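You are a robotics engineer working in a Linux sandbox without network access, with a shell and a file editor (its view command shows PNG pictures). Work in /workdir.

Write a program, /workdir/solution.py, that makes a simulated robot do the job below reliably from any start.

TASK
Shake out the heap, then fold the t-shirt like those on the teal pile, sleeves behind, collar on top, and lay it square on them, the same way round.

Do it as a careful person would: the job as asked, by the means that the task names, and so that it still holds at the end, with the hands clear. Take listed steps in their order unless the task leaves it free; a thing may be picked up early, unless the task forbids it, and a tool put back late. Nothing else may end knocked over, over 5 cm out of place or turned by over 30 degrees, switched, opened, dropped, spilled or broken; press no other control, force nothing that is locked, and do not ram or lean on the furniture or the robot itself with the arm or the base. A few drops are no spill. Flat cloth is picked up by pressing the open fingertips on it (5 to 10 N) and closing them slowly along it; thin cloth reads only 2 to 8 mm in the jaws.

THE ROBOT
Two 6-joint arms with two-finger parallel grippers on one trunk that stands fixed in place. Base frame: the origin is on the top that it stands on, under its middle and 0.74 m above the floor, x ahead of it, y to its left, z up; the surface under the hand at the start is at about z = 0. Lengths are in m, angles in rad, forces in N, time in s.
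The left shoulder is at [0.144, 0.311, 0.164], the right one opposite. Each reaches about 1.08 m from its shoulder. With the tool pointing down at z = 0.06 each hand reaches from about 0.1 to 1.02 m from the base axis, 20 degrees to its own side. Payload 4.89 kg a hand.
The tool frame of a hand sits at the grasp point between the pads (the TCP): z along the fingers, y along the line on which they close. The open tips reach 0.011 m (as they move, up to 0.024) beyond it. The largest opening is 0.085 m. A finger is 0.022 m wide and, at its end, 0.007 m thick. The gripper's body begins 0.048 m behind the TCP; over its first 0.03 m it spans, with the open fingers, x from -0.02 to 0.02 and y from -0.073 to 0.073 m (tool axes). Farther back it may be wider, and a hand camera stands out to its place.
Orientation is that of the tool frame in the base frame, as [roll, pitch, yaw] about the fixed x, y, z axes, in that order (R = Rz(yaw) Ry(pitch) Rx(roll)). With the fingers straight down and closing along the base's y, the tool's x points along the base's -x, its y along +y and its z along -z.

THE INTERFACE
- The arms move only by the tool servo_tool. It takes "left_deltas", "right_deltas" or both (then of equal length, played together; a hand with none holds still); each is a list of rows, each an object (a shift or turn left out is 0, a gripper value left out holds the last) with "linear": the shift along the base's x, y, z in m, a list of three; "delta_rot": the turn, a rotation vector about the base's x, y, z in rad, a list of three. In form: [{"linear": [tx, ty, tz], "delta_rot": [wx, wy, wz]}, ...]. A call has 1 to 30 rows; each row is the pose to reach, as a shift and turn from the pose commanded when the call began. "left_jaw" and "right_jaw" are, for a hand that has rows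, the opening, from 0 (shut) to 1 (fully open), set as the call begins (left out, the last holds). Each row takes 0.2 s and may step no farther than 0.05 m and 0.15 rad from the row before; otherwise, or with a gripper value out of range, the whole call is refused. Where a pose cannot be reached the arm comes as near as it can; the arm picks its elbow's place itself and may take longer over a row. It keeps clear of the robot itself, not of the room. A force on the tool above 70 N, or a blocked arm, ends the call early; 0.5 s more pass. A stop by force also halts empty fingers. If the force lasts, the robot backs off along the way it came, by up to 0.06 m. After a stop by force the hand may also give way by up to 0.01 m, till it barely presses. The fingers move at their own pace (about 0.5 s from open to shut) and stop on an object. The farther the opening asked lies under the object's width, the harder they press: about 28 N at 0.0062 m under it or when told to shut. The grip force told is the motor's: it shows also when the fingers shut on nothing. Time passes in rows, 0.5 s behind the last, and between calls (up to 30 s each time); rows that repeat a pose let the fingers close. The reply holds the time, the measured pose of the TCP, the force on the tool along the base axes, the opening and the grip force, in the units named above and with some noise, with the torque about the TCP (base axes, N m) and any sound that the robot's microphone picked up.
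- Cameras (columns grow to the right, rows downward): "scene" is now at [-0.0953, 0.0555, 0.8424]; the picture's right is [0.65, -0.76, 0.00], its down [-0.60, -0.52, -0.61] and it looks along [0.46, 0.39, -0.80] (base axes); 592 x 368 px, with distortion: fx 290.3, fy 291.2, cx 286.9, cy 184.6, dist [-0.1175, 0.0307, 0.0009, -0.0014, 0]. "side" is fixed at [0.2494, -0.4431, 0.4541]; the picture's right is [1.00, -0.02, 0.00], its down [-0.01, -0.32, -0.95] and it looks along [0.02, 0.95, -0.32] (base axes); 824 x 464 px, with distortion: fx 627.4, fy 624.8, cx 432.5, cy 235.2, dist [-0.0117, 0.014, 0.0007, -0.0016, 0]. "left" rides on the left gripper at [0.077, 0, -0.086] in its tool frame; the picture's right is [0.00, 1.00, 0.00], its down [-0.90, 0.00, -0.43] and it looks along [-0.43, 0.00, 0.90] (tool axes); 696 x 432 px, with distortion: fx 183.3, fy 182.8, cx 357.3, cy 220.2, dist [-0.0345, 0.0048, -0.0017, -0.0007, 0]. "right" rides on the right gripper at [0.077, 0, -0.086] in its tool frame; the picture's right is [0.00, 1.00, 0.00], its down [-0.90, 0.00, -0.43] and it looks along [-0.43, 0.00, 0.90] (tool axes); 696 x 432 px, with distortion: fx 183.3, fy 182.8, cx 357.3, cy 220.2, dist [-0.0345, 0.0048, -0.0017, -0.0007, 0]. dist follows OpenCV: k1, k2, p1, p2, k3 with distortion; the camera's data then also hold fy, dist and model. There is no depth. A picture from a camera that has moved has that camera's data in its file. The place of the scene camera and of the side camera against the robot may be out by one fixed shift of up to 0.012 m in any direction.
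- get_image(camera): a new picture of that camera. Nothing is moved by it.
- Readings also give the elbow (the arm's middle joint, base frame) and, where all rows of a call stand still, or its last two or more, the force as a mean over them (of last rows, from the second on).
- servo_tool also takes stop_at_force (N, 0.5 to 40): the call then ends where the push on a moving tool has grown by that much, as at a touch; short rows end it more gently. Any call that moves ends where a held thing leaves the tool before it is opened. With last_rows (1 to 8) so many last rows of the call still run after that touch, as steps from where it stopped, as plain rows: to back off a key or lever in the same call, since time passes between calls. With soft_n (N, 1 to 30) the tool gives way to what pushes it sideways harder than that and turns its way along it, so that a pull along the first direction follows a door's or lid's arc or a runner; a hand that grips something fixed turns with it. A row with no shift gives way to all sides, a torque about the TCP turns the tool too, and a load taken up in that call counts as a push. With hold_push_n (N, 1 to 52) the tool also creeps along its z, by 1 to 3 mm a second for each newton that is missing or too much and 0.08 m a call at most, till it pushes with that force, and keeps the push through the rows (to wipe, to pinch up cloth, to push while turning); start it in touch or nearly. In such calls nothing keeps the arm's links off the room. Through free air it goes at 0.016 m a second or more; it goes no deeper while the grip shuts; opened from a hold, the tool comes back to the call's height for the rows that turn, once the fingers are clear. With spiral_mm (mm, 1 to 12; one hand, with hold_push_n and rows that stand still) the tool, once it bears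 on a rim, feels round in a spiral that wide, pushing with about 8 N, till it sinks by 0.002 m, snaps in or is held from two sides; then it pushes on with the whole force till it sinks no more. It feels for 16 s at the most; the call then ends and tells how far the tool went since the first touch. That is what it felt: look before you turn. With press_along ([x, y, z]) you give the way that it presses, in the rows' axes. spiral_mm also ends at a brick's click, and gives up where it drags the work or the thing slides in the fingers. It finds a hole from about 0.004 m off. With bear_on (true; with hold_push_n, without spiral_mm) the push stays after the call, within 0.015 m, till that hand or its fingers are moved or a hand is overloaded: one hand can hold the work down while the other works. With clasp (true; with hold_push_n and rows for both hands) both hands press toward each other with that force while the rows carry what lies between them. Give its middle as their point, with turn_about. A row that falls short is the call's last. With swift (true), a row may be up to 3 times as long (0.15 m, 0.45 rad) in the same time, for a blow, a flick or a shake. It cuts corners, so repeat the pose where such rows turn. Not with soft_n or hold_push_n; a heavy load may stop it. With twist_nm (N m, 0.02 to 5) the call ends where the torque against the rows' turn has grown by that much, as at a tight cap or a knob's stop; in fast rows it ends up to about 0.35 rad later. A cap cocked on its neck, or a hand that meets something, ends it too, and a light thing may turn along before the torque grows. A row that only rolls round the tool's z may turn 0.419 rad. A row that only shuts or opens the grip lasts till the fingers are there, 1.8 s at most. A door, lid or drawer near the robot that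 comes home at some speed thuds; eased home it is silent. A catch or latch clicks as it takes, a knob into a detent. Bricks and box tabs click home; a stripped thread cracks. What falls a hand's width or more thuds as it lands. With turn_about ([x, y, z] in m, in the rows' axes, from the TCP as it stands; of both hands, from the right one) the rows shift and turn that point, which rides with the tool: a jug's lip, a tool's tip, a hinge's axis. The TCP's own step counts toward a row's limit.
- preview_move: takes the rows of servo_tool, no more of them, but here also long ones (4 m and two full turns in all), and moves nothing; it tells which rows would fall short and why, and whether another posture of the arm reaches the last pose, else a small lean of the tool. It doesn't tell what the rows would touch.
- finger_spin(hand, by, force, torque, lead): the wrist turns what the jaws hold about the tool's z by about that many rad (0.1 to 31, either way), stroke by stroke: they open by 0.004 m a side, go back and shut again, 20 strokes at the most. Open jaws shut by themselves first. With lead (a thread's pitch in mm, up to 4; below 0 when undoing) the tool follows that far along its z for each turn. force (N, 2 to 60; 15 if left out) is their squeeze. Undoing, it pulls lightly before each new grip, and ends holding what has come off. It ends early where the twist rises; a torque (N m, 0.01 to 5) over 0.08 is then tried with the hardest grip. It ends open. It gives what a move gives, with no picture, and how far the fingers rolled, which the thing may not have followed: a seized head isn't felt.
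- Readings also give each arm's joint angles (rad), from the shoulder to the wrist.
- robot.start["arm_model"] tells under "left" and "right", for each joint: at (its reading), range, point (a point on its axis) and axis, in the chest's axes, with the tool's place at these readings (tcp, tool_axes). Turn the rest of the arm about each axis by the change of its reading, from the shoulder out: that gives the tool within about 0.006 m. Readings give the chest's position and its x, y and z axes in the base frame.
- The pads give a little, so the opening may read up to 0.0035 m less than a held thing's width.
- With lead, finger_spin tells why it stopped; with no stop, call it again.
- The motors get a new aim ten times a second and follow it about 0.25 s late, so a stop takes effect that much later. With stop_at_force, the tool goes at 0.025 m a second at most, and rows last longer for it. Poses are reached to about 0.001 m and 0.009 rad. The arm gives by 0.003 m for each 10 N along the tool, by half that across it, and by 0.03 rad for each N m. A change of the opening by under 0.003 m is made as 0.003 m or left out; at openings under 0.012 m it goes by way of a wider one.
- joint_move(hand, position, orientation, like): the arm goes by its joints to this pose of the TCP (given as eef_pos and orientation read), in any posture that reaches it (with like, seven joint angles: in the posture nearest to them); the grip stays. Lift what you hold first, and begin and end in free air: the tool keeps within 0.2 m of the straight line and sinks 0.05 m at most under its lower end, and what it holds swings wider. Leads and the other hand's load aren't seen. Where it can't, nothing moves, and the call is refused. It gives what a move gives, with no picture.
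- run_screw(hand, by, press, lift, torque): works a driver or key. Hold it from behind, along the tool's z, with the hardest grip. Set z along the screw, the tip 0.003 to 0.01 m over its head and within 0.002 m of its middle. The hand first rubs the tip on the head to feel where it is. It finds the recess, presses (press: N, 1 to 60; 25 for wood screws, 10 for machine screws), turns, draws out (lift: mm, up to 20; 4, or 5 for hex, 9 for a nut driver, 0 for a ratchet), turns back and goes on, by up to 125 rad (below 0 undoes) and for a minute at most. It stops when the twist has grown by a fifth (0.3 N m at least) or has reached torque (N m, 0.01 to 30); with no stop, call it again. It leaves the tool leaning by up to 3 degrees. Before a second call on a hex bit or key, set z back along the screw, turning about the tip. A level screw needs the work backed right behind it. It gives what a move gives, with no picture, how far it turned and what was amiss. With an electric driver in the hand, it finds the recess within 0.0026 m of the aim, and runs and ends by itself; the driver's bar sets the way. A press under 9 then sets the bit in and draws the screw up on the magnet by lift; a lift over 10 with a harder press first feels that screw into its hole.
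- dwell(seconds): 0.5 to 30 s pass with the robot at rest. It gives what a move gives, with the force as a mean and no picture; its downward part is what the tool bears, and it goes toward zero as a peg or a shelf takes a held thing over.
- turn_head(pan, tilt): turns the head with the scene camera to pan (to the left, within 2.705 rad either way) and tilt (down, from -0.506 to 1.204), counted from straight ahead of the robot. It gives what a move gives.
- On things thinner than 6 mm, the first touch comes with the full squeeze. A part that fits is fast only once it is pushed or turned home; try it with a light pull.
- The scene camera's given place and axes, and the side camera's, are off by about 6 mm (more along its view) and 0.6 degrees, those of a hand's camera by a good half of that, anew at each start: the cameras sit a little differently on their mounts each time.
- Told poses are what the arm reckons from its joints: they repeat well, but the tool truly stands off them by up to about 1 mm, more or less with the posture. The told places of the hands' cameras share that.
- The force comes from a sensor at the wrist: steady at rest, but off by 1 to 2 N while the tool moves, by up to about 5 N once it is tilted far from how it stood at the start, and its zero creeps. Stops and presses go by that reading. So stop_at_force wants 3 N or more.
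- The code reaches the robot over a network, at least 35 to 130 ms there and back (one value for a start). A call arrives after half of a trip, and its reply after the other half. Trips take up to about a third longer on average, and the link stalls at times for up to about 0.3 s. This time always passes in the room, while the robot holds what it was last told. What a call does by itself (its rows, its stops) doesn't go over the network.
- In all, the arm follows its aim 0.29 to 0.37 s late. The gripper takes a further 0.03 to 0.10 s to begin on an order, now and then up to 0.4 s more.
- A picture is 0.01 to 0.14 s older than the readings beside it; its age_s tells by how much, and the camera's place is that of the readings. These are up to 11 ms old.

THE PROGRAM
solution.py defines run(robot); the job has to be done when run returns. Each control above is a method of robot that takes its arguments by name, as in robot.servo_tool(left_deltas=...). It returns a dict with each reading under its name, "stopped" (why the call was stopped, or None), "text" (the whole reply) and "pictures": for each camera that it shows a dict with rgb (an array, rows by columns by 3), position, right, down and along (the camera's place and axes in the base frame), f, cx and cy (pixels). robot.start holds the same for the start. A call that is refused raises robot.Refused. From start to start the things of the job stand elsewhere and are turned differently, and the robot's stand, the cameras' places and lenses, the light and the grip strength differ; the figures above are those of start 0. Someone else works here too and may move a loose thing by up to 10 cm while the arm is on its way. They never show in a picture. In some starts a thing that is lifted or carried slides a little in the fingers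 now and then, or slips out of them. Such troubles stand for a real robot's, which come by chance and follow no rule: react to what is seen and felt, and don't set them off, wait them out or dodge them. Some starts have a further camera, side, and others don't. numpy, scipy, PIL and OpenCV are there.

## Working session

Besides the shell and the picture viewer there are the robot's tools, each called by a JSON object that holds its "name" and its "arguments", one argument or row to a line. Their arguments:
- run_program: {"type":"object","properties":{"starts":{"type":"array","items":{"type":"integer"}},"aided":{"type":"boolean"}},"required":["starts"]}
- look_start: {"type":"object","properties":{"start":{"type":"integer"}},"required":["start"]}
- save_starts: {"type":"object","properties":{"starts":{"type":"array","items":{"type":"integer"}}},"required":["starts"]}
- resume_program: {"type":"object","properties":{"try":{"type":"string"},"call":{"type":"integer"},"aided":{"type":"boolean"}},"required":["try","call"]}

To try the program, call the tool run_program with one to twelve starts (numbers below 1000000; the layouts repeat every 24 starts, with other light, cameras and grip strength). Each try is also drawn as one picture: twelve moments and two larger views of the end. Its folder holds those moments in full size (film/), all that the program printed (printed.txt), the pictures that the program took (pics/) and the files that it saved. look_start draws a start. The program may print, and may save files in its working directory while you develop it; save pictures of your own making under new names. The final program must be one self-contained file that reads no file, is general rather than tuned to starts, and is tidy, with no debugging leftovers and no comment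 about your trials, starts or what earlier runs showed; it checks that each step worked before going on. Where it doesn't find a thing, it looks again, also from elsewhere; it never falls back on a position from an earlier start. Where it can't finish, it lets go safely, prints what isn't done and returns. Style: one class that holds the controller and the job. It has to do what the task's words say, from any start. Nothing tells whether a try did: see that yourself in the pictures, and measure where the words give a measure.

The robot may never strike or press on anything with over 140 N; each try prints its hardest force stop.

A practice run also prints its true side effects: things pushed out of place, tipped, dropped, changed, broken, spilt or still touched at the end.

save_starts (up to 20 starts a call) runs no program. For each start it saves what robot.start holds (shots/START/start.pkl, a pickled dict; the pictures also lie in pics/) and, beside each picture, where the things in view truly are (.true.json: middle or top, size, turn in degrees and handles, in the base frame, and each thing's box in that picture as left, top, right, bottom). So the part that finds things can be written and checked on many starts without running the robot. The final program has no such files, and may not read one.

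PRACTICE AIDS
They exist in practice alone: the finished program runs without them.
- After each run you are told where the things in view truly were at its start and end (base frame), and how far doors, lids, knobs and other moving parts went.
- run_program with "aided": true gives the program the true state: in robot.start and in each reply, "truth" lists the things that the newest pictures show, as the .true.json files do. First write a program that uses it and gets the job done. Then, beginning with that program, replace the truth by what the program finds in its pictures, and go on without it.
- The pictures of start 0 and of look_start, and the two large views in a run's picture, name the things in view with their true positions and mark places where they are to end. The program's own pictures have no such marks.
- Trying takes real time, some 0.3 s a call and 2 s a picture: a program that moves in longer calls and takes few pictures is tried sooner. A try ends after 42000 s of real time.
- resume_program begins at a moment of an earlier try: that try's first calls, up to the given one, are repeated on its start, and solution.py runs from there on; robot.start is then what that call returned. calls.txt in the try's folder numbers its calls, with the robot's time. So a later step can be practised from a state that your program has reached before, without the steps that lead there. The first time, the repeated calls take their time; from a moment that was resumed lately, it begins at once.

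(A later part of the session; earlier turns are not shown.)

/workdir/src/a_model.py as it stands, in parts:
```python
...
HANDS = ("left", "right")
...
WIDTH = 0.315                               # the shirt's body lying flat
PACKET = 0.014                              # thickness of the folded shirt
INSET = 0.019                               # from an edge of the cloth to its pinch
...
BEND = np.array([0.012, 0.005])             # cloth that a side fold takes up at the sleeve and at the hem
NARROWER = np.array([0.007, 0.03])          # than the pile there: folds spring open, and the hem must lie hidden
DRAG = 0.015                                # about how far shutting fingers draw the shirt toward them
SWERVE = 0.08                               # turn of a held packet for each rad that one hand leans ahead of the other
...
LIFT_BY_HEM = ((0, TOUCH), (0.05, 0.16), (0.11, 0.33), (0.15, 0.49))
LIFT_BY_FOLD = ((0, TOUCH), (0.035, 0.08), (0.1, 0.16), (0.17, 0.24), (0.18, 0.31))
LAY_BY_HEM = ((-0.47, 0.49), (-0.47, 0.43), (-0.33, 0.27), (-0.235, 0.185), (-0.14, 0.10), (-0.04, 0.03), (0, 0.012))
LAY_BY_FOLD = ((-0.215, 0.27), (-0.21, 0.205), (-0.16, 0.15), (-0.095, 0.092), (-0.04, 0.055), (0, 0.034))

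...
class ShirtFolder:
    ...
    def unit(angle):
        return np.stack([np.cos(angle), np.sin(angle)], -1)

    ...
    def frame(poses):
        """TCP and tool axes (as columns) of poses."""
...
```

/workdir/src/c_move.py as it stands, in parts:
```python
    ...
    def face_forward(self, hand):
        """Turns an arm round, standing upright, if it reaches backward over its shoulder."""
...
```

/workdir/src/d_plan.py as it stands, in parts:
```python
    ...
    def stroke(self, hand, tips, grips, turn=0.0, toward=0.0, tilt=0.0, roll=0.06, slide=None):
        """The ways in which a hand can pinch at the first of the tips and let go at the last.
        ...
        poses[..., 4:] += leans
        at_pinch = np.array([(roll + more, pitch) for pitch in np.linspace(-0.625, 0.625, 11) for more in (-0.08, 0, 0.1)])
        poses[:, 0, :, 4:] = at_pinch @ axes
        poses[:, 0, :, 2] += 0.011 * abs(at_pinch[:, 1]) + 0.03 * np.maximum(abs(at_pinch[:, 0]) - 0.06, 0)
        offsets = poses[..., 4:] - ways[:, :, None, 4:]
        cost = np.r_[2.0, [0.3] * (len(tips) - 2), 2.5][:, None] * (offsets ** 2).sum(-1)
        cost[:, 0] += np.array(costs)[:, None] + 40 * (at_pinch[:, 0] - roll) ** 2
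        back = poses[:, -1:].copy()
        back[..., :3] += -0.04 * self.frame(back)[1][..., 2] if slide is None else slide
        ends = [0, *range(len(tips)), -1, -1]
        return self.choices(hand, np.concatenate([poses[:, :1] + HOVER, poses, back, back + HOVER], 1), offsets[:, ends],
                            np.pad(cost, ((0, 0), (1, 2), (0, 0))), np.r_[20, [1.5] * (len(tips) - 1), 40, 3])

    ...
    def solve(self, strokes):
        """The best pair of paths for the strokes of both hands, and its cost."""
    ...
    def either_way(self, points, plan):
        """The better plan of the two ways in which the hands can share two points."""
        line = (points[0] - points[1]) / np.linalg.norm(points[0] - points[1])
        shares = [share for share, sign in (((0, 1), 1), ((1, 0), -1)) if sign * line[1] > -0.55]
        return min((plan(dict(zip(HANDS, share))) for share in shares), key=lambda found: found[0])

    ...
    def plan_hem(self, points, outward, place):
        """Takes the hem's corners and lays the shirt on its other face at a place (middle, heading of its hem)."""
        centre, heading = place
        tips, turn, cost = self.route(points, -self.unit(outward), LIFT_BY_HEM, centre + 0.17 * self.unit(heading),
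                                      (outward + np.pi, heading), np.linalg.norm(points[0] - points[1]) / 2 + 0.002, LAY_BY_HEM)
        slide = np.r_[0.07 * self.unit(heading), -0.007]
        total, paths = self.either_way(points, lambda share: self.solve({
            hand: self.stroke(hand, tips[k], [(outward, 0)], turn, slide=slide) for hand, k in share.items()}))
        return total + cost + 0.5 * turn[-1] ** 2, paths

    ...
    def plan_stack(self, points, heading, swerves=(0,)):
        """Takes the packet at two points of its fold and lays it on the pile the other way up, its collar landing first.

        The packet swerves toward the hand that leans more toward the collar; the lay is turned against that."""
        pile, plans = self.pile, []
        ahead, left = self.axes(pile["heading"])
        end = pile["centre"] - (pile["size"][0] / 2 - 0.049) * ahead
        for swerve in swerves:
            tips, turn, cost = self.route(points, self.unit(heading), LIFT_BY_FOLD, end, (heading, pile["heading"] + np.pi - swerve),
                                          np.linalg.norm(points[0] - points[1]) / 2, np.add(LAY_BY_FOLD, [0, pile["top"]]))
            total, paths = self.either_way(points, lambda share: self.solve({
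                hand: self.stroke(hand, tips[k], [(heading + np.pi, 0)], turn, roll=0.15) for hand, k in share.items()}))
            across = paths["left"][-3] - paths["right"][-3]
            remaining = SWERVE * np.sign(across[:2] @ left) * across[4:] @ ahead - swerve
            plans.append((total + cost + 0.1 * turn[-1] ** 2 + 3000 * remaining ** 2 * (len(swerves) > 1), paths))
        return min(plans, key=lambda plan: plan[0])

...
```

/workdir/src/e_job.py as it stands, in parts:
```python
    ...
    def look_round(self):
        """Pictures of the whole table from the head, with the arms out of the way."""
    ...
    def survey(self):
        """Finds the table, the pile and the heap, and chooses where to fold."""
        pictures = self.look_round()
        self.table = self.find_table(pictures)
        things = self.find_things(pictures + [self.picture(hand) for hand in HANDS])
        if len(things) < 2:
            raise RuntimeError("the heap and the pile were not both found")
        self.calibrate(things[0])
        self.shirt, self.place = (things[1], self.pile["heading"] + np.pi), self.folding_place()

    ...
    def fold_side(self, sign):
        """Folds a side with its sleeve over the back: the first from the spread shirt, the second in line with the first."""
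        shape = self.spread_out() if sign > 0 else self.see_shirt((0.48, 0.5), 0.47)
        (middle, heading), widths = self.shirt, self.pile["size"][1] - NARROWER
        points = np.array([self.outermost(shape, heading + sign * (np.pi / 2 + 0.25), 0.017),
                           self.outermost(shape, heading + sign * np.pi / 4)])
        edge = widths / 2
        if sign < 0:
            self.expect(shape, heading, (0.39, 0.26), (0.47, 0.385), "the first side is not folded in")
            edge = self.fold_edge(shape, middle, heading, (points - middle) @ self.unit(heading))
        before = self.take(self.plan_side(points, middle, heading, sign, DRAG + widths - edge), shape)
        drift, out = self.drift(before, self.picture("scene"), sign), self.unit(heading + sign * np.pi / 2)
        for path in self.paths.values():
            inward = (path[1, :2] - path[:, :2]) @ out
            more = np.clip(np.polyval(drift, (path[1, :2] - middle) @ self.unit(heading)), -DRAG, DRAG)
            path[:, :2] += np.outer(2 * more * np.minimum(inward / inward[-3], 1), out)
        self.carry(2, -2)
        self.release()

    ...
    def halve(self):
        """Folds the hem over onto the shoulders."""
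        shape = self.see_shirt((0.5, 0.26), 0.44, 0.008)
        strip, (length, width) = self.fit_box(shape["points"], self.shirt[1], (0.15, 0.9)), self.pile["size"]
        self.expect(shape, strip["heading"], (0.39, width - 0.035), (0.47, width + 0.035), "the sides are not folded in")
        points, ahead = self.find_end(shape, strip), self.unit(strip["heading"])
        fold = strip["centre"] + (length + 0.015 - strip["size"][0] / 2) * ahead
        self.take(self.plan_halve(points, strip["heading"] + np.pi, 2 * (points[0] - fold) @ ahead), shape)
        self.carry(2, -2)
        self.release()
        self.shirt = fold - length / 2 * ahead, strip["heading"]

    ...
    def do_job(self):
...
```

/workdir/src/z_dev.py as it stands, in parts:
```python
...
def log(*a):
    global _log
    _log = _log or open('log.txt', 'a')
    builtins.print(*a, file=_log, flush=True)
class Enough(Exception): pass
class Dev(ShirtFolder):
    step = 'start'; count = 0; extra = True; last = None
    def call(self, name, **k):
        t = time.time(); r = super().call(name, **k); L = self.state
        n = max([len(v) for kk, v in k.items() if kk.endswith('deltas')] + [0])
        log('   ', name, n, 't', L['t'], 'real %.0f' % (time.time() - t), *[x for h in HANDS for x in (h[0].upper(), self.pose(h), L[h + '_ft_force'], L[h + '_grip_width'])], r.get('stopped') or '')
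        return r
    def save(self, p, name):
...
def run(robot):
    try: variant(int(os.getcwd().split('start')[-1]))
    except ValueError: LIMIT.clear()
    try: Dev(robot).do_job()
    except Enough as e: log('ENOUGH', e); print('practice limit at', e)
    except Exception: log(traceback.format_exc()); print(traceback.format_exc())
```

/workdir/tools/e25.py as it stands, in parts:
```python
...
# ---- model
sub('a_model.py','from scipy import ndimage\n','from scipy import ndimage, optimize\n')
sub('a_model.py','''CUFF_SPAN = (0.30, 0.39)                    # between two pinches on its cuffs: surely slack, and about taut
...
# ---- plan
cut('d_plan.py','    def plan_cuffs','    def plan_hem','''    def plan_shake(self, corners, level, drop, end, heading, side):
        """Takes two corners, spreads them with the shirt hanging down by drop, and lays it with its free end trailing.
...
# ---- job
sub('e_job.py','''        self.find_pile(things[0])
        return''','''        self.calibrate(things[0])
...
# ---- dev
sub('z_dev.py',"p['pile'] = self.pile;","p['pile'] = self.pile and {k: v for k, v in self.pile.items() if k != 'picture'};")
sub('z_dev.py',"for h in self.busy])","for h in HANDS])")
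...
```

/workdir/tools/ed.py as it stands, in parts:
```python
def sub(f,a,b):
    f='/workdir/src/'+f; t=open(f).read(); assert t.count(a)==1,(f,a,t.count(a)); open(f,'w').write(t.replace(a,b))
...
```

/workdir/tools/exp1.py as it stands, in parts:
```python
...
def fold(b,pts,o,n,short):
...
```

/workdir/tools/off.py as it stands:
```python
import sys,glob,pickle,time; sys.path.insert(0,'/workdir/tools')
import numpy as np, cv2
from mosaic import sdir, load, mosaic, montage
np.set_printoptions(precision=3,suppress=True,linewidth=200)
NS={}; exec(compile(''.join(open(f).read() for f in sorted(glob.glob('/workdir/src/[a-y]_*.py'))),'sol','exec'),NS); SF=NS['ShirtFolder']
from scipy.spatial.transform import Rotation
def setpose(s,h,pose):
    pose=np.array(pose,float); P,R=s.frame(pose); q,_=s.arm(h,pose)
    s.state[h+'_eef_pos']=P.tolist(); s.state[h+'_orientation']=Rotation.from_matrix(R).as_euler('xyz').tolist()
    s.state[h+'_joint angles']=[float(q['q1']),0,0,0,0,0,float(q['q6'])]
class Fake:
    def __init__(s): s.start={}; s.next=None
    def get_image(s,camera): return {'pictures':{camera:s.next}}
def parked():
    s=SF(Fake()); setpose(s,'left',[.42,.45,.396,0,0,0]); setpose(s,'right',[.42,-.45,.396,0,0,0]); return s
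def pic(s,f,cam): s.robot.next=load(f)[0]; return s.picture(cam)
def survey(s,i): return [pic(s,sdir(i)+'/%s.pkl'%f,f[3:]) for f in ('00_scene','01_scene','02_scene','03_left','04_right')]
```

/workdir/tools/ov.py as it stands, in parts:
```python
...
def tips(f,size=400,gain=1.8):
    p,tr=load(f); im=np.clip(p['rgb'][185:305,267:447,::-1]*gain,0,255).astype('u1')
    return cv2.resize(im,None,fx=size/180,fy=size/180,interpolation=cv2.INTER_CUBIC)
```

```bash
cd /workdir && tools/py tools/sides.py 027; grep -E 'STEP|PLAN|FAIL|AMISS|HEM|PLACE|STAGE' runs/027_start1047/log.txt; grep -n -A22 'STEP turn_over' runs/027_start1047/log.txt | cut -c1-230 | head -40
```

```text
1033   85/ -89   83/ -89   83/ -86   82/ -84   84/ -77   85/ -70
1034   81/ -87   80/ -86   84/ -83   84/ -81   85/ -74   84/ -70
1037   83/ -96   83/ -96   81/ -96   80/ -95   78/ -90   77/ -84
1038   91/ -83   91/ -84   88/ -83   88/ -81   81/ -77   76/ -72
1042   72/ -93   79/ -93   79/ -89   83/ -86   83/ -79   81/ -71
1045   86/ -86   90/ -86   88/ -83   89/ -83   89/ -77   87/ -73
1046   90/ -82   87/ -81   84/ -80   83/ -81   80/ -79   76/ -77
1047
1048   78/ -81   81/ -89   77/ -89   76/ -89   67/ -87   62/ -87
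1049   89/ -84   90/ -85   84/ -84   76/ -84   73/ -85   70/ -83
1050   87/ -89   86/ -89   83/ -88   83/ -85   80/ -82   79/ -78
STEP survey 0.0 ()
PLACE [ 0.49 -0.29] -1.57 cpu 253
STEP take_off 26.6 ()
STEP fold_side 26.6 (1,)
STEP spread_out 26.6 ()
HEM [1.258 0.622] print 0.0001 cut 0.00 area 0.029 length 0.166
STEP shake_out 58.8 
STAGE [ 0.5  -0.26] 1.31 cpu 6
PLAN shake_out cost 1.0 apart 0.019
PLAN   left slack 0.039 [ 0.427 -0.303  0.003 -2.502  0.064  0.123] [ 0.273 -0.354  0.04  -2.276  0.251  0.336] spin 13 leans 0.14 0.42
PLAN   right slack 0.047 [ 0.605 -0.397  0.003  1.122 -0.    -0.139] [ 0.65  -0.455  0.04   1.347  0.059 -0.013] spin 13 leans 0.14 0.06
HEM [1.338 0.991] print 0.0023 cut 0.00 area 0.101 length 0.317
STEP turn_over 108.5 
PLAN turn_over cost 1.3 apart 0.018
PLAN   left slack 0.027 [ 0.397 -0.15  -0.002 -0.221  0.013  0.059] [ 0.351 -0.46   0.012 -0.     0.     0.48 ] spin 13 leans 0.06 0.48
PLAN   right slack 0.013 [ 0.664 -0.21  -0.002 -0.221  0.013  0.059] [ 0.629 -0.46   0.012 -0.     0.     0.06 ] spin 13 leans 0.06 0.06
HEM [-1.502  0.996] print 0.0001 cut 0.00 area 0.131 length 0.421
AMISS (np.float64(0.0), np.float64(0.16587643958021842))
STEP turn_over 134.8 
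STAGE [ 0.5  -0.26] 0.83 cpu 17
PLAN turn_over cost 57.8 apart -0.015
PLAN   left slack -0.046 [ 0.357 -0.523  0.002  0.042 -0.376  0.004] [ 0.513 -0.041  0.012 -0.74  -0.04  -0.044] spin -45 leans 0.38 0.06
PLAN   right slack 0.029 [ 0.629 -0.512 -0.001  0.042 -0.126  0.015] [ 0.717 -0.228  0.012 -0.74  -0.04  -0.044] spin -45 leans 0.13 0.06
FAIL turn_over 172.2 the hands found no way to their goals
FAIL spread_out 172.2 the hands found no way to their goals
FAIL fold_side 172.2 the hands found no way to their goals
STEP let_go 172.2 ()
STEP fold_side 174.4 (1,)
STEP spread_out 174.4 ()
HEM [-1.542  0.995] print 0.0002 cut 0.00 area 0.131 length 0.416
AMISS (np.float64(0.0), np.float64(0.16437939850122893))
52:STEP turn_over 108.5 
53-PLAN turn_over cost 1.3 apart 0.018
54-PLAN   left slack 0.027 [ 0.397 -0.15  -0.002 -0.221  0.013  0.059] [ 0.351 -0.46   0.012 -0.     0.     0.48 ] spin 13 leans 0.06 0.48
55-PLAN   right slack 0.013 [ 0.664 -0.21  -0.002 -0.221  0.013  0.059] [ 0.629 -0.46   0.012 -0.     0.     0.06 ] spin 13 leans 0.06 0.06
56-    servo_tool 9 t 112.0 real 3 L [ 0.398 -0.15   0.083 -0.227  0.015  0.056] [0.0, 0.3, -0.2] 0.0592 R [ 0.665 -0.21   0.083 -0.224  0.015  0.058] [0.2, -0.1, 0.1] 0.0601 
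57-    servo_tool 3 t 113.6 real 7 L [ 0.397 -0.15  -0.002 -0.218  0.015  0.058] [-0.1, 0.0, -0.1] 0.0592 R [ 0.664 -0.21  -0.002 -0.224  0.015  0.056] [0.2, 0.0, 0.3] 0.0601 
58-    servo_tool 1 t 114.8 real 20 L [ 0.396 -0.15   0.    -0.219  0.012  0.054] [-0.6, 1.5, 4.9] 0.0428 R [ 0.665 -0.21   0.    -0.215  0.012  0.053] [-0.5, 0.7, 4.0] 0.0433 
59-    servo_tool 1 t 116.2 real 25 L [ 0.397 -0.151  0.001 -0.217  0.012  0.062] [-2.1, 1.1, 8.6] 0.0275 R [ 0.665 -0.21   0.002 -0.224  0.007  0.055] [0.6, 1.3, 8.7] 0.0269 
60-    servo_tool 1 t 117.7 real 27 L [ 0.397 -0.151  0.002 -0.217  0.009  0.062] [1.2, -0.3, 7.7] 0.0132 R [ 0.664 -0.211  0.003 -0.224  0.013  0.059] [0.9, -0.6, 6.5] 0.0128 
61-    servo_tool 1 t 119.6 real 39 L [ 0.397 -0.152  0.003 -0.217  0.012  0.062] [-0.9, -0.1, 7.8] 0.0036 R [ 0.665 -0.21   0.003 -0.224  0.01   0.057] [0.6, 0.0, 6.3] 0.0036 
62-PINCH turn_over [0.0036, 0.0036]
63-    servo_tool 21 t 125.0 real 111 L [ 0.352 -0.022  0.486 -0.028  0.007  0.261] [0.4, 0.2, -0.4] 0.0036 R [ 0.629 -0.03   0.486 -0.022 -0.142 -0.078] [-0.1, -0.4, -0.4] 0.0036 
64-    servo_tool 20 t 129.9 real 90 L [ 0.351 -0.46   0.012  0.002 -0.006  0.473] [-0.3, 1.8, -0.1] 0.0036 R [ 0.629 -0.461  0.013  0.004 -0.002  0.058] [0.1, -0.2, 0.1] 0.0036 
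65-    servo_tool 6 t 132.5 real 39 L [ 0.351 -0.53   0.09   0.001 -0.004  0.478] [0.2, 1.5, -0.6] 0.0256 R [ 0.629 -0.53   0.09   0.002  0.005  0.056] [0.2, -0.4, -0.1] 0.0256 
66-DONE turn_over 132.5 
67-    servo_tool 6 t 134.8 real 9 L [ 0.521 -0.208  0.376  0.999 -0.171  0.306] [0.3, 0.2, -0.9] 0.0853 R [ 0.629 -0.53   0.09   0.002  0.005  0.056] [0.3, 0.0, -0.5] 0.0256 
68-HEM [-1.502  0.996] print 0.0001 cut 0.00 area 0.131 length 0.421
69-FLAT (array([ 0.479, -0.329]), np.float64(-1.505741334549812), np.float64(0.409575009903256))
70-AMISS (np.float64(0.0), np.float64(0.16587643958021842))
71:STEP turn_over 134.8 
72-STAGE [ 0.5  -0.26] 0.83 cpu 17
73-PLAN turn_over cost 57.8 apart -0.015
74-PLAN   left slack -0.046 [ 0.357 -0.523  0.002  0.042 -0.376  0.004] [ 0.513 -0.041  0.012 -0.74  -0.04  -0.044] spin -45 leans 0.38 0.06
75-PLAN   right slack 0.029 [ 0.629 -0.512 -0.001  0.042 -0.126  0.015] [ 0.717 -0.228  0.012 -0.74  -0.04  -0.044] spin -45 leans 0.13 0.06
76-    servo_tool 14 t 154.6 real 16 L [ 0.635 -0.492  0.111  0.466 -0.954  0.535] [1.3, -0.8, -0.3] 0.0592 R [ 0.659 -0.061  0.326 -0.022 -0.354  0.23 ] [0.1, -0.8, 1.0] 0.0596 
77-    servo_tool 9 t 156.5 real 2 L [ 0.51  -0.509  0.11   0.251 -0.834  0.275] [1.4, -1.3, -0.8] 0.0592 R [ 0.669 -0.056  0.327 -0.011 -0.336  0.235] [0.2, -0.9, 1.0] 0.0596 
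78-    servo_tool 12 t 160.5 real 3 L [ 0.42   0.45   0.4    0.002 -0.005  0.002] [0.0, -0.5, 0.0] 0.0592 R [ 0.42  -0.45   0.399  0.004 -0.003  0.002] [0.2, 0.3, -0.3] 0.0596 
79-    servo_tool 21 t 164.6 real 4 L [ 0.365 -0.434  0.134  0.04  -0.557 -0.019] [0.7, -0.9, 0.0] 0.0592 R [ 0.346 -0.099  0.45  -0.071  0.496 -0.017] [0.2, 0.2, -1.0] 0.0596 
80-    servo_tool 13 t 168.1 real 3 L [ 0.42   0.449  0.399 -0.004 -0.005  0.009] [0.1, -0.2, 0.0] 0.0592 R [ 0.42  -0.45   0.4    0.002  0.004 -0.007] [0.1, 0.1, -0.3] 0.0596 
81-    servo_tool 20 t 172.2 real 4 L [ 0.378 -0.442  0.13   0.063 -0.597  0.008] [1.1, -1.1, -0.2] 0.0592 R [ 0.31  -0.438  0.417  0.001 -0.009  0.025] [0.3, -0.2, -0.7] 0.0596 
82-FAIL turn_over 172.2 the hands found no way to their goals
83-FAIL spread_out 172.2 the hands found no way to their goals
84-FAIL fold_side 172.2 the hands found no way to their goals
85-STEP let_go 172.2 ()
86-    servo_tool 5 t 174.4 real 2 L [ 0.378 -0.442  0.21   0.062 -0.597  0.011] [0.8, -1.3, -0.9] 0.0424 R [ 0.309 -0.438  0.502  0.001 -0.01   0.025] [0.0, 0.0, -0.1] 0.0424 
87-DONE let_go 174.4 
88-STEP fold_side 174.4 (1,)
89-STEP spread_out 174.4 ()
90-    servo_tool 7 t 176.9 real 2 L [ 0.576 -0.287  0.319  0.499 -0.175  0.303] [0.1, 0.6, -0.7] 0.0853 R [ 0.309 -0.438  0.502  0.001 -0.009  0.025] [-0.3, -0.3, 0.1] 0.0424 
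91-    servo_tool 3 t 178.9 real 1 L [ 0.557 -0.298  0.335  1.001 -0.175  0.307] [0.8, 0.7, -0.7] 0.0853 R [ 0.31  -0.438  0.502  0.001 -0.009  0.025] [-0.1, -0.2, 0.1] 0.0424 
```

View /workdir/view/a.png

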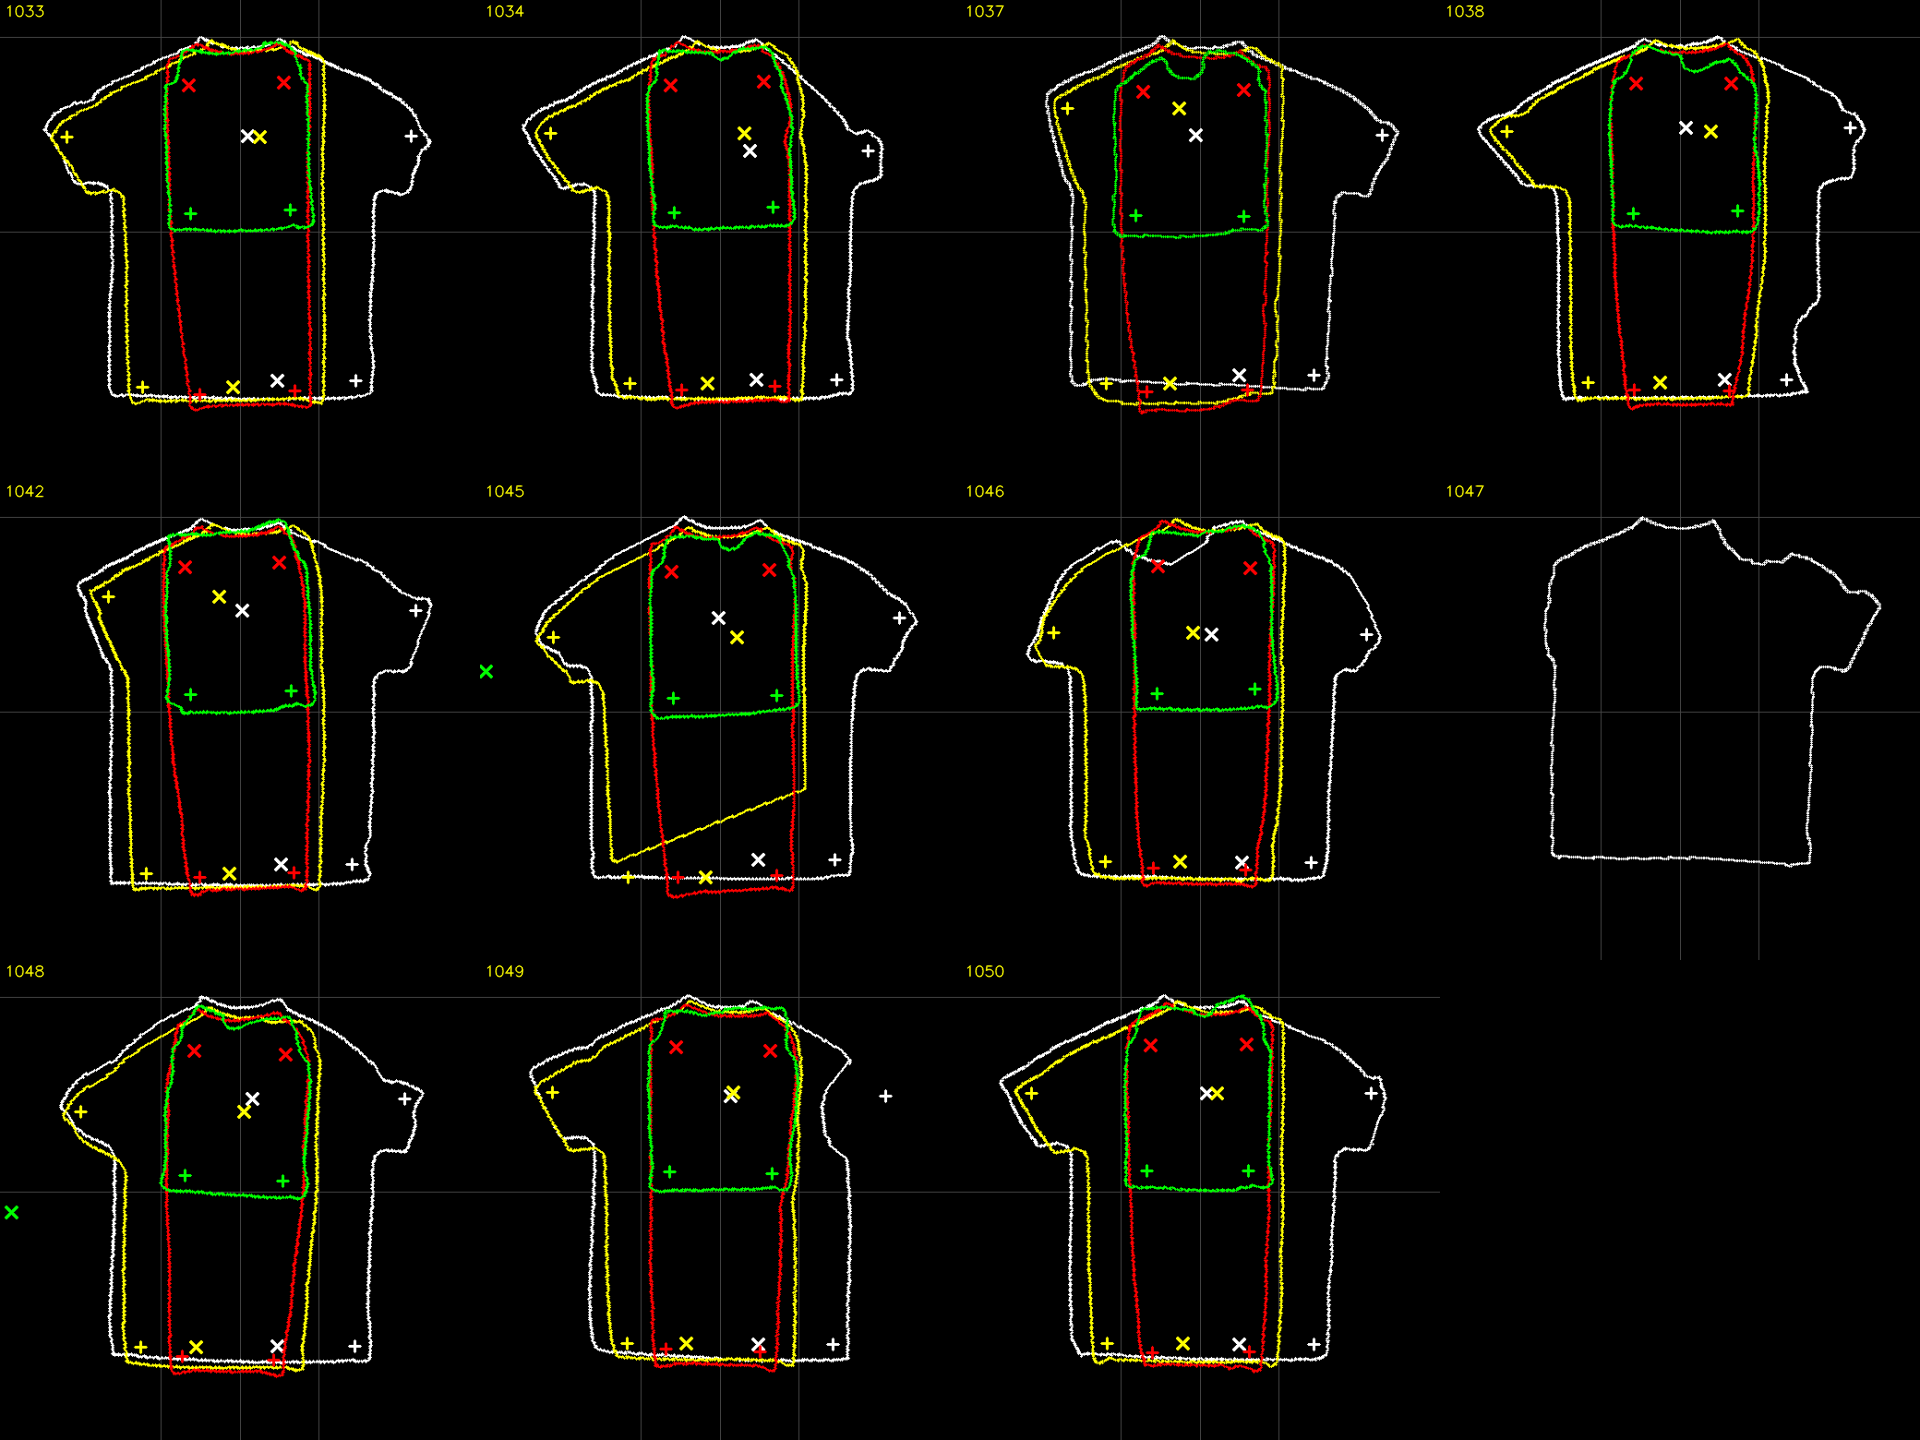

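```bash
cd /workdir && cat > /tmp/e1.py <<'EOF'
from ed import *
sub('a_model.py','PACKET = 0.014 ','PACKET = 0.03  ')
sub('a_model.py','NARROWER = np.array([0.007, 0.03]) ','NARROWER = np.array([0.003, 0.027])')
sub('a_model.py','DRAG = 0.015','DRAG = 0.017')
sub('a_model.py','((-0.215, 0.27), (-0.21, 0.205), (-0.16, 0.15), (-0.095, 0.092), (-0.04, 0.055), (0, 0.034))','((-0.223, 0.28), (-0.218, 0.215), (-0.166, 0.158), (-0.1, 0.099), (-0.042, 0.061), (0, 0.04))')
sub('a_model.py','(0.17, 0.24), (0.18, 0.31))','(0.17, 0.245), (0.18, 0.32))')
sub('d_plan.py','''        back[..., :3] += -0.04 * self.frame(back)[1][..., 2] if slide is None else slide
''','''        fingers = self.frame(back)[1][..., 2]
        back[..., :3] += -0.04 * fingers if slide is None else slide + np.arccos(-fingers[..., 2:].clip(-1)) * [0, 0, 0.016]
''')
sub('d_plan.py','''        slide = np.r_[0.07 * self.unit(heading), -0.007]
        total, paths = self.either_way(points, lambda share: self.solve({
            hand: self.stroke(hand, tips[k], [(outward, 0)], turn, slide=slide) for hand, k in share.items()}))''','''        grips, slide = [(outward + a, 6 * abs(a)) for a in (-0.7, 0, 0.7)], np.r_[0.07 * self.unit(heading), -0.008]
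        total, paths = self.either_way(points, lambda share: self.solve({
            hand: self.stroke(hand, tips[k], grips, turn, slide=slide) for hand, k in share.items()}))''')
sub('d_plan.py','/ 2 - 0.049) * ahead','/ 2 - 0.054) * ahead')
sub('e_job.py','edge = widths / 2\n','edge = widths / 2 - 0.002\n')
sub('e_job.py','(length + 0.015 - strip','(length + 0.023 - strip')
sub('e_job.py','''where to fold."""
        pictures = self.look_round()''','''where to fold."""
        for hand in HANDS:
            self.face_forward(hand)
        pictures = self.look_round()''')
sub('z_dev.py','''    try: Dev(robot).do_job()''','''    try: Dev(Spy(robot)).do_job()''')
sub('z_dev.py','''class Enough(Exception): pass''','''class Enough(Exception): pass
class Spy:
    def __init__(s, r): s.r = r
    def __getattr__(s, k): return getattr(s.r, k)
    def get_image(s, **k):
        r = s.r.get_image(**k)
        if r.get('truth') and k['camera'] in HANDS: log('TRUTH', r['truth'])
        return r''')
EOF
tools/py /tmp/e1.py; cat tools/mk.sh; cat tools/mock.py | head -80
```

```text
export OMP_NUM_THREADS=1 OPENBLAS_NUM_THREADS=1; cd /workdir
a=(); b=(); i=0; for s in "$@"; do if ((i++%2)); then a+=($s); else b+=($s); fi; done
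tools/py tools/mock.py ${a[@]} & tools/py tools/mock.py ${b[@]}; wait
for s in "$@"; do echo == $s $(grep -E "PLACE" /tmp/mock_start$s/log.txt | sed 's/np.float64//;s/array//')  $(grep -E "PLAN [a-z]" /tmp/mock_start$s/log.txt | awk '{print $4}');  grep -E "NEG|FAIL" /tmp/mock_start$s/log.txt | cut -c1-200; done
"""kinematic mock: no cloth physics; the shirt's outline is scripted by stage"""
from off import *
import os
src=''.join(open(f).read() for f in sorted(glob.glob('/workdir/src/*.py'))); G={}; exec(compile(src,'solution','exec'),G); open('/tmp/sol.py','w').write(src)
L=pickle.load(open('/workdir/tools/layouts.pkl','rb'))
class Mock:
    class Refused(Exception): pass
    def __init__(m,i):
        m.i=i; m.start=pickle.load(open('/workdir/shots/%d/start.pkl'%i,'rb')); m.s=s=SF(m); s.state=dict(m.start); s.table=L[i]['table']; s.pile=L[i]['pile']; m.worst={}; m.n=0; m.rel=[]; rg=np.random.default_rng(i); m.err={h:rg.normal(size=6)*[.0035,.0035,.005,.006,.006,.006] for h in ('left','right')}; G['log']('TRUE',{k:1000*v for k,v in m.err.items()},L[i]['pile']['centre'],L[i]['pile']['heading'])
        c=L[i]['cuffs']; a=s.angle(c[1]-c[0]); m.poly=c.mean(0)+np.array([(-.125,.012),(-.08,-.05),(-.04,-.09),(.04,-.09),(.085,-.04),(.126,0),(.085,.04),(.04,.09),(-.04,.09),(-.07,.05)])@s.axes(a); m.print=None
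    def reply(m): return dict(m.s.state,stopped=None)
    def turn_head(m,pan,tilt): m.s.state['head pan, tilt']=[pan,tilt]; m.s.state['t']+=1.3; return m.reply()
    def dwell(m,seconds): m.s.state['t']+=seconds; return m.reply()
    def servo_tool(m,**k):
        s=m.s; P={}; n=0
        for h in ('left','right'):
            rows=k.get(h+'_deltas')
            if rows is None: continue
            assert 0<len(rows)<=30 and n in(0,len(rows)); n=len(rows)
            p0,R0=s.frame(s.pose(h)); pl,Rl=p0,R0; P[h]=[]; f=3 if k.get('swift') else 1
            for r in rows:
                p=p0+r.get('linear',[0,0,0]); R=Rotation.from_rotvec(r.get('delta_rot',[0,0,0])).as_matrix()@R0
                assert np.linalg.norm(p-pl)<=0.05*f and Rotation.from_matrix(R@Rl.T).magnitude()<=0.15*f,(p-pl,Rotation.from_matrix(R@Rl.T).magnitude())
                pl,Rl=p,R; s.state[h+'_eef_pos']=p.tolist(); s.state[h+'_orientation']=Rotation.from_matrix(R).as_euler('xyz').tolist(); q=s.pose(h); setpose(s,h,q); P[h].append(q)
            if h+'_jaw' in k:
                was=s.state[h+'_grip_width']; s.state[h+'_grip_width']=max(0.085*k[h+'_jaw'],0.004)
                if was<0.005 and k[h+'_jaw']>0: m.rel.append(P[h][0][:2])
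                if k[h+'_jaw']==0: m.got=np.array([s.pose(x)[:2] for x in ('left','right')])
        sp={}
        for h in ('left','right'):
            sl,sp[h]=s.slack(h,np.array(P.get(h,[s.pose(h)]*n))); key=(m.job.step,'free' if k.get('swift') else 'work'); m.worst[key]=min(m.worst.get(key,1),sl.min())
            if sl.min()<-0.008: G['log']('NEG',h,np.round(sl,3),P.get(h,[0]*n)[sl.argmin()])
        ap=s.apart(sp['left'],sp['right']); m.worst[key]=min(m.worst[key],ap.min())
        if ap.min()<-0.008: G['log']('NEG apart',np.round(ap,3))
        if m.job.paths: m.job.lastpaths=m.job.paths
        span=np.linalg.norm((s.pose('left')-s.pose('right'))[:2]); pull=3*(span>(0.39 if m.n==0 else 0.125 if m.n==6 else 0.235))*s.unit(s.angle(s.pose('left')-s.pose('right')))
        s.state['left_ft_force']=np.r_[-pull,0].round(1).tolist(); s.state['right_ft_force']=np.r_[pull,0].round(1).tolist()
        if m.rel: m.released(np.array(m.rel)); m.rel=[]
        s.state['t']=round(s.state['t']+0.2*n+0.6+(0.6 if 'hold_push_n' in k else 0),1); return m.reply()
    def released(m,p):
        s=m.s; m.n+=1; c=p.mean(0); a=s.angle(p[0]-p[-1])-np.pi/2; sym=lambda h:np.vstack([h,np.array(h)[::-1]*[1,-1]])
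        if m.n==1: a=m.job.shirt[1]+np.pi
        if m.n==1: m.poly=c+sym([(-.31,.157),(-.07,.157),(-.05,.22),(.015,.25)])@s.axes(a); m.print=c-0.05*s.unit(a)
        if m.n==2: a=a+np.pi*(np.cos(a-m.job.place[1])<0); m.c,m.a=c-0.17*s.unit(a),a; m.half=np.array([(0.22,0.157),(-0.04,0.157),(-0.03,0.215),(-0.11,0.26),(-0.21,0.058),(-0.22,0.05),(-0.212,0)]); m.poly=m.c+sym(m.half)@s.axes(a); m.print=None
        strip=np.array([(.22,.08),(-.2,.08),(-.21,.058),(-.22,.05),(-.212,0)])
        if m.n==3:
            sg=np.sign((m.got.mean(0)-m.c)@s.axes(m.a)[1]); m.poly=m.c+np.vstack([strip,m.half[::-1]*[1,-1]])*[1,sg]@s.axes(m.a)
        if m.n==4: m.poly=m.c+sym(strip)@s.axes(m.a)
        if m.n==5:
            sg=np.sign((c-m.c)@s.unit(m.a)); m.poly=m.c+sym([(.245,0),(.25,.05),(.225,.085),(.025,.085)])@s.axes(m.a)*sg; m.print=m.c+0.1*s.unit(m.a)*sg
        if m.n==6: m.poly=None
        if m.n>=7:
            P=m.job.lastpaths; a=s.angle((P['left'][-3]+P['right'][-3]-P['left'][-7]-P['right'][-7])[:2]); m.poly=c+sym([(-.4,.11),(-.1,.12),(-.05,.15),(.025,.08)])@s.axes(a); m.print=None
    def get_image(m,camera):
        s=m.s
        if camera in('scene','side'):
            k=int(round(s.state['head pan, tilt'][0]/0.9))+1; return {'pictures':{camera:load(sdir(m.i)+'/%02d_scene.pkl'%k)[0]}}
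        l=s.lens(camera); P,R=s.frame(s.pose(camera)); p=dict(l,position=P+R@l['position'],**{k:R@l[k] for k in('right','down','along')})
        im=np.full(l['rgb'].shape,150,'u1'); told=p; p=s.remount(p,m.err[camera])
        def draw(poly,z,col):
            poly=np.vstack([np.linspace(a,b,12) for a,b in zip(poly,np.roll(poly,-1,0))]); u,v,ok=s.project(p,np.c_[poly,np.full(len(poly),z)])
            if ok.sum()>2: cv2.fillPoly(im,[np.round(np.c_[u,v][ok]*16).astype('i4')],col,cv2.LINE_AA,4)
        star=np.array([(0.045 if k%2 else 0.025)*s.unit(k*np.pi/6) for k in range(12)])
        if m.poly is not None: draw(m.poly,0.004,(45,110,100))
        if m.poly is not None and m.print is not None: draw(m.print+star,0.004,(160,160,160))
        q=s.pile; draw(q['centre']+q['size']/2*np.array([(1,1),(1,-1),(-1,-1),(-1,1)])@s.axes(q['heading']),0.038,(45,110,100)); [draw(q['centre']+(o+k*star)@s.axes(q['heading']),0.038,(160,160,160)) for o,k in (((-.03,0),1),((-.085,.05),.5),((-.085,-.05),.5),((-.01,.06),.25),((-.01,-.06),.25))]
        told['rgb']=im; return {'pictures':{camera:told}}
if __name__=='__main__':
    for i in map(int,sys.argv[1:]):
        d='/tmp/mock_start%d'%i; os.system('rm -rf %s; mkdir %s'%(d,d)); os.chdir(d); G['_log']=None; G['variant'](i); G['LIMIT'].clear(); t=time.time()
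        m=Mock(i); m.job=G['Dev'](m); m.job.extra=False; m.job.do_job()
        print(i,'t',m.s.state['t'],'cpu %.0f'%(time.time()-t),'released',m.n,{k:round(float(v),3) for k,v in m.worst.items() if v<-0.002},flush=True)
```

```bash
cd /workdir && bash tools/mk.sh 0 3 15 4 && cat src/*.py > solution.py && mkdir -p old/src034 && cp src/* old/src034/
```

```text
0 t 153.1 cpu 53 released 6 {}
3 t 147.3 cpu 91 released 6 {}
4 t 142.7 cpu 49 released 6 {}
15 t 141.5 cpu 112 released 6 {}
== 0 PLACE [0.34 0.08] -1.18 cpu 38 2.2 1.1 0.1 0.3 2.7 6.2
== 3 PLACE [ 0.32 -0.15] 2.62 cpu 79 0.8 1.8 3.1 0.4 2.5 2.8
== 15 PLACE [ 0.52 -0.29] -1.61 cpu 92 0.5 1.2 0.6 0.2 5.8 3.0
== 4 PLACE [ 0.4 -0.02] -1.18 cpu 33 3.4 0.5 0.1 0.1 1.4 4.4
```

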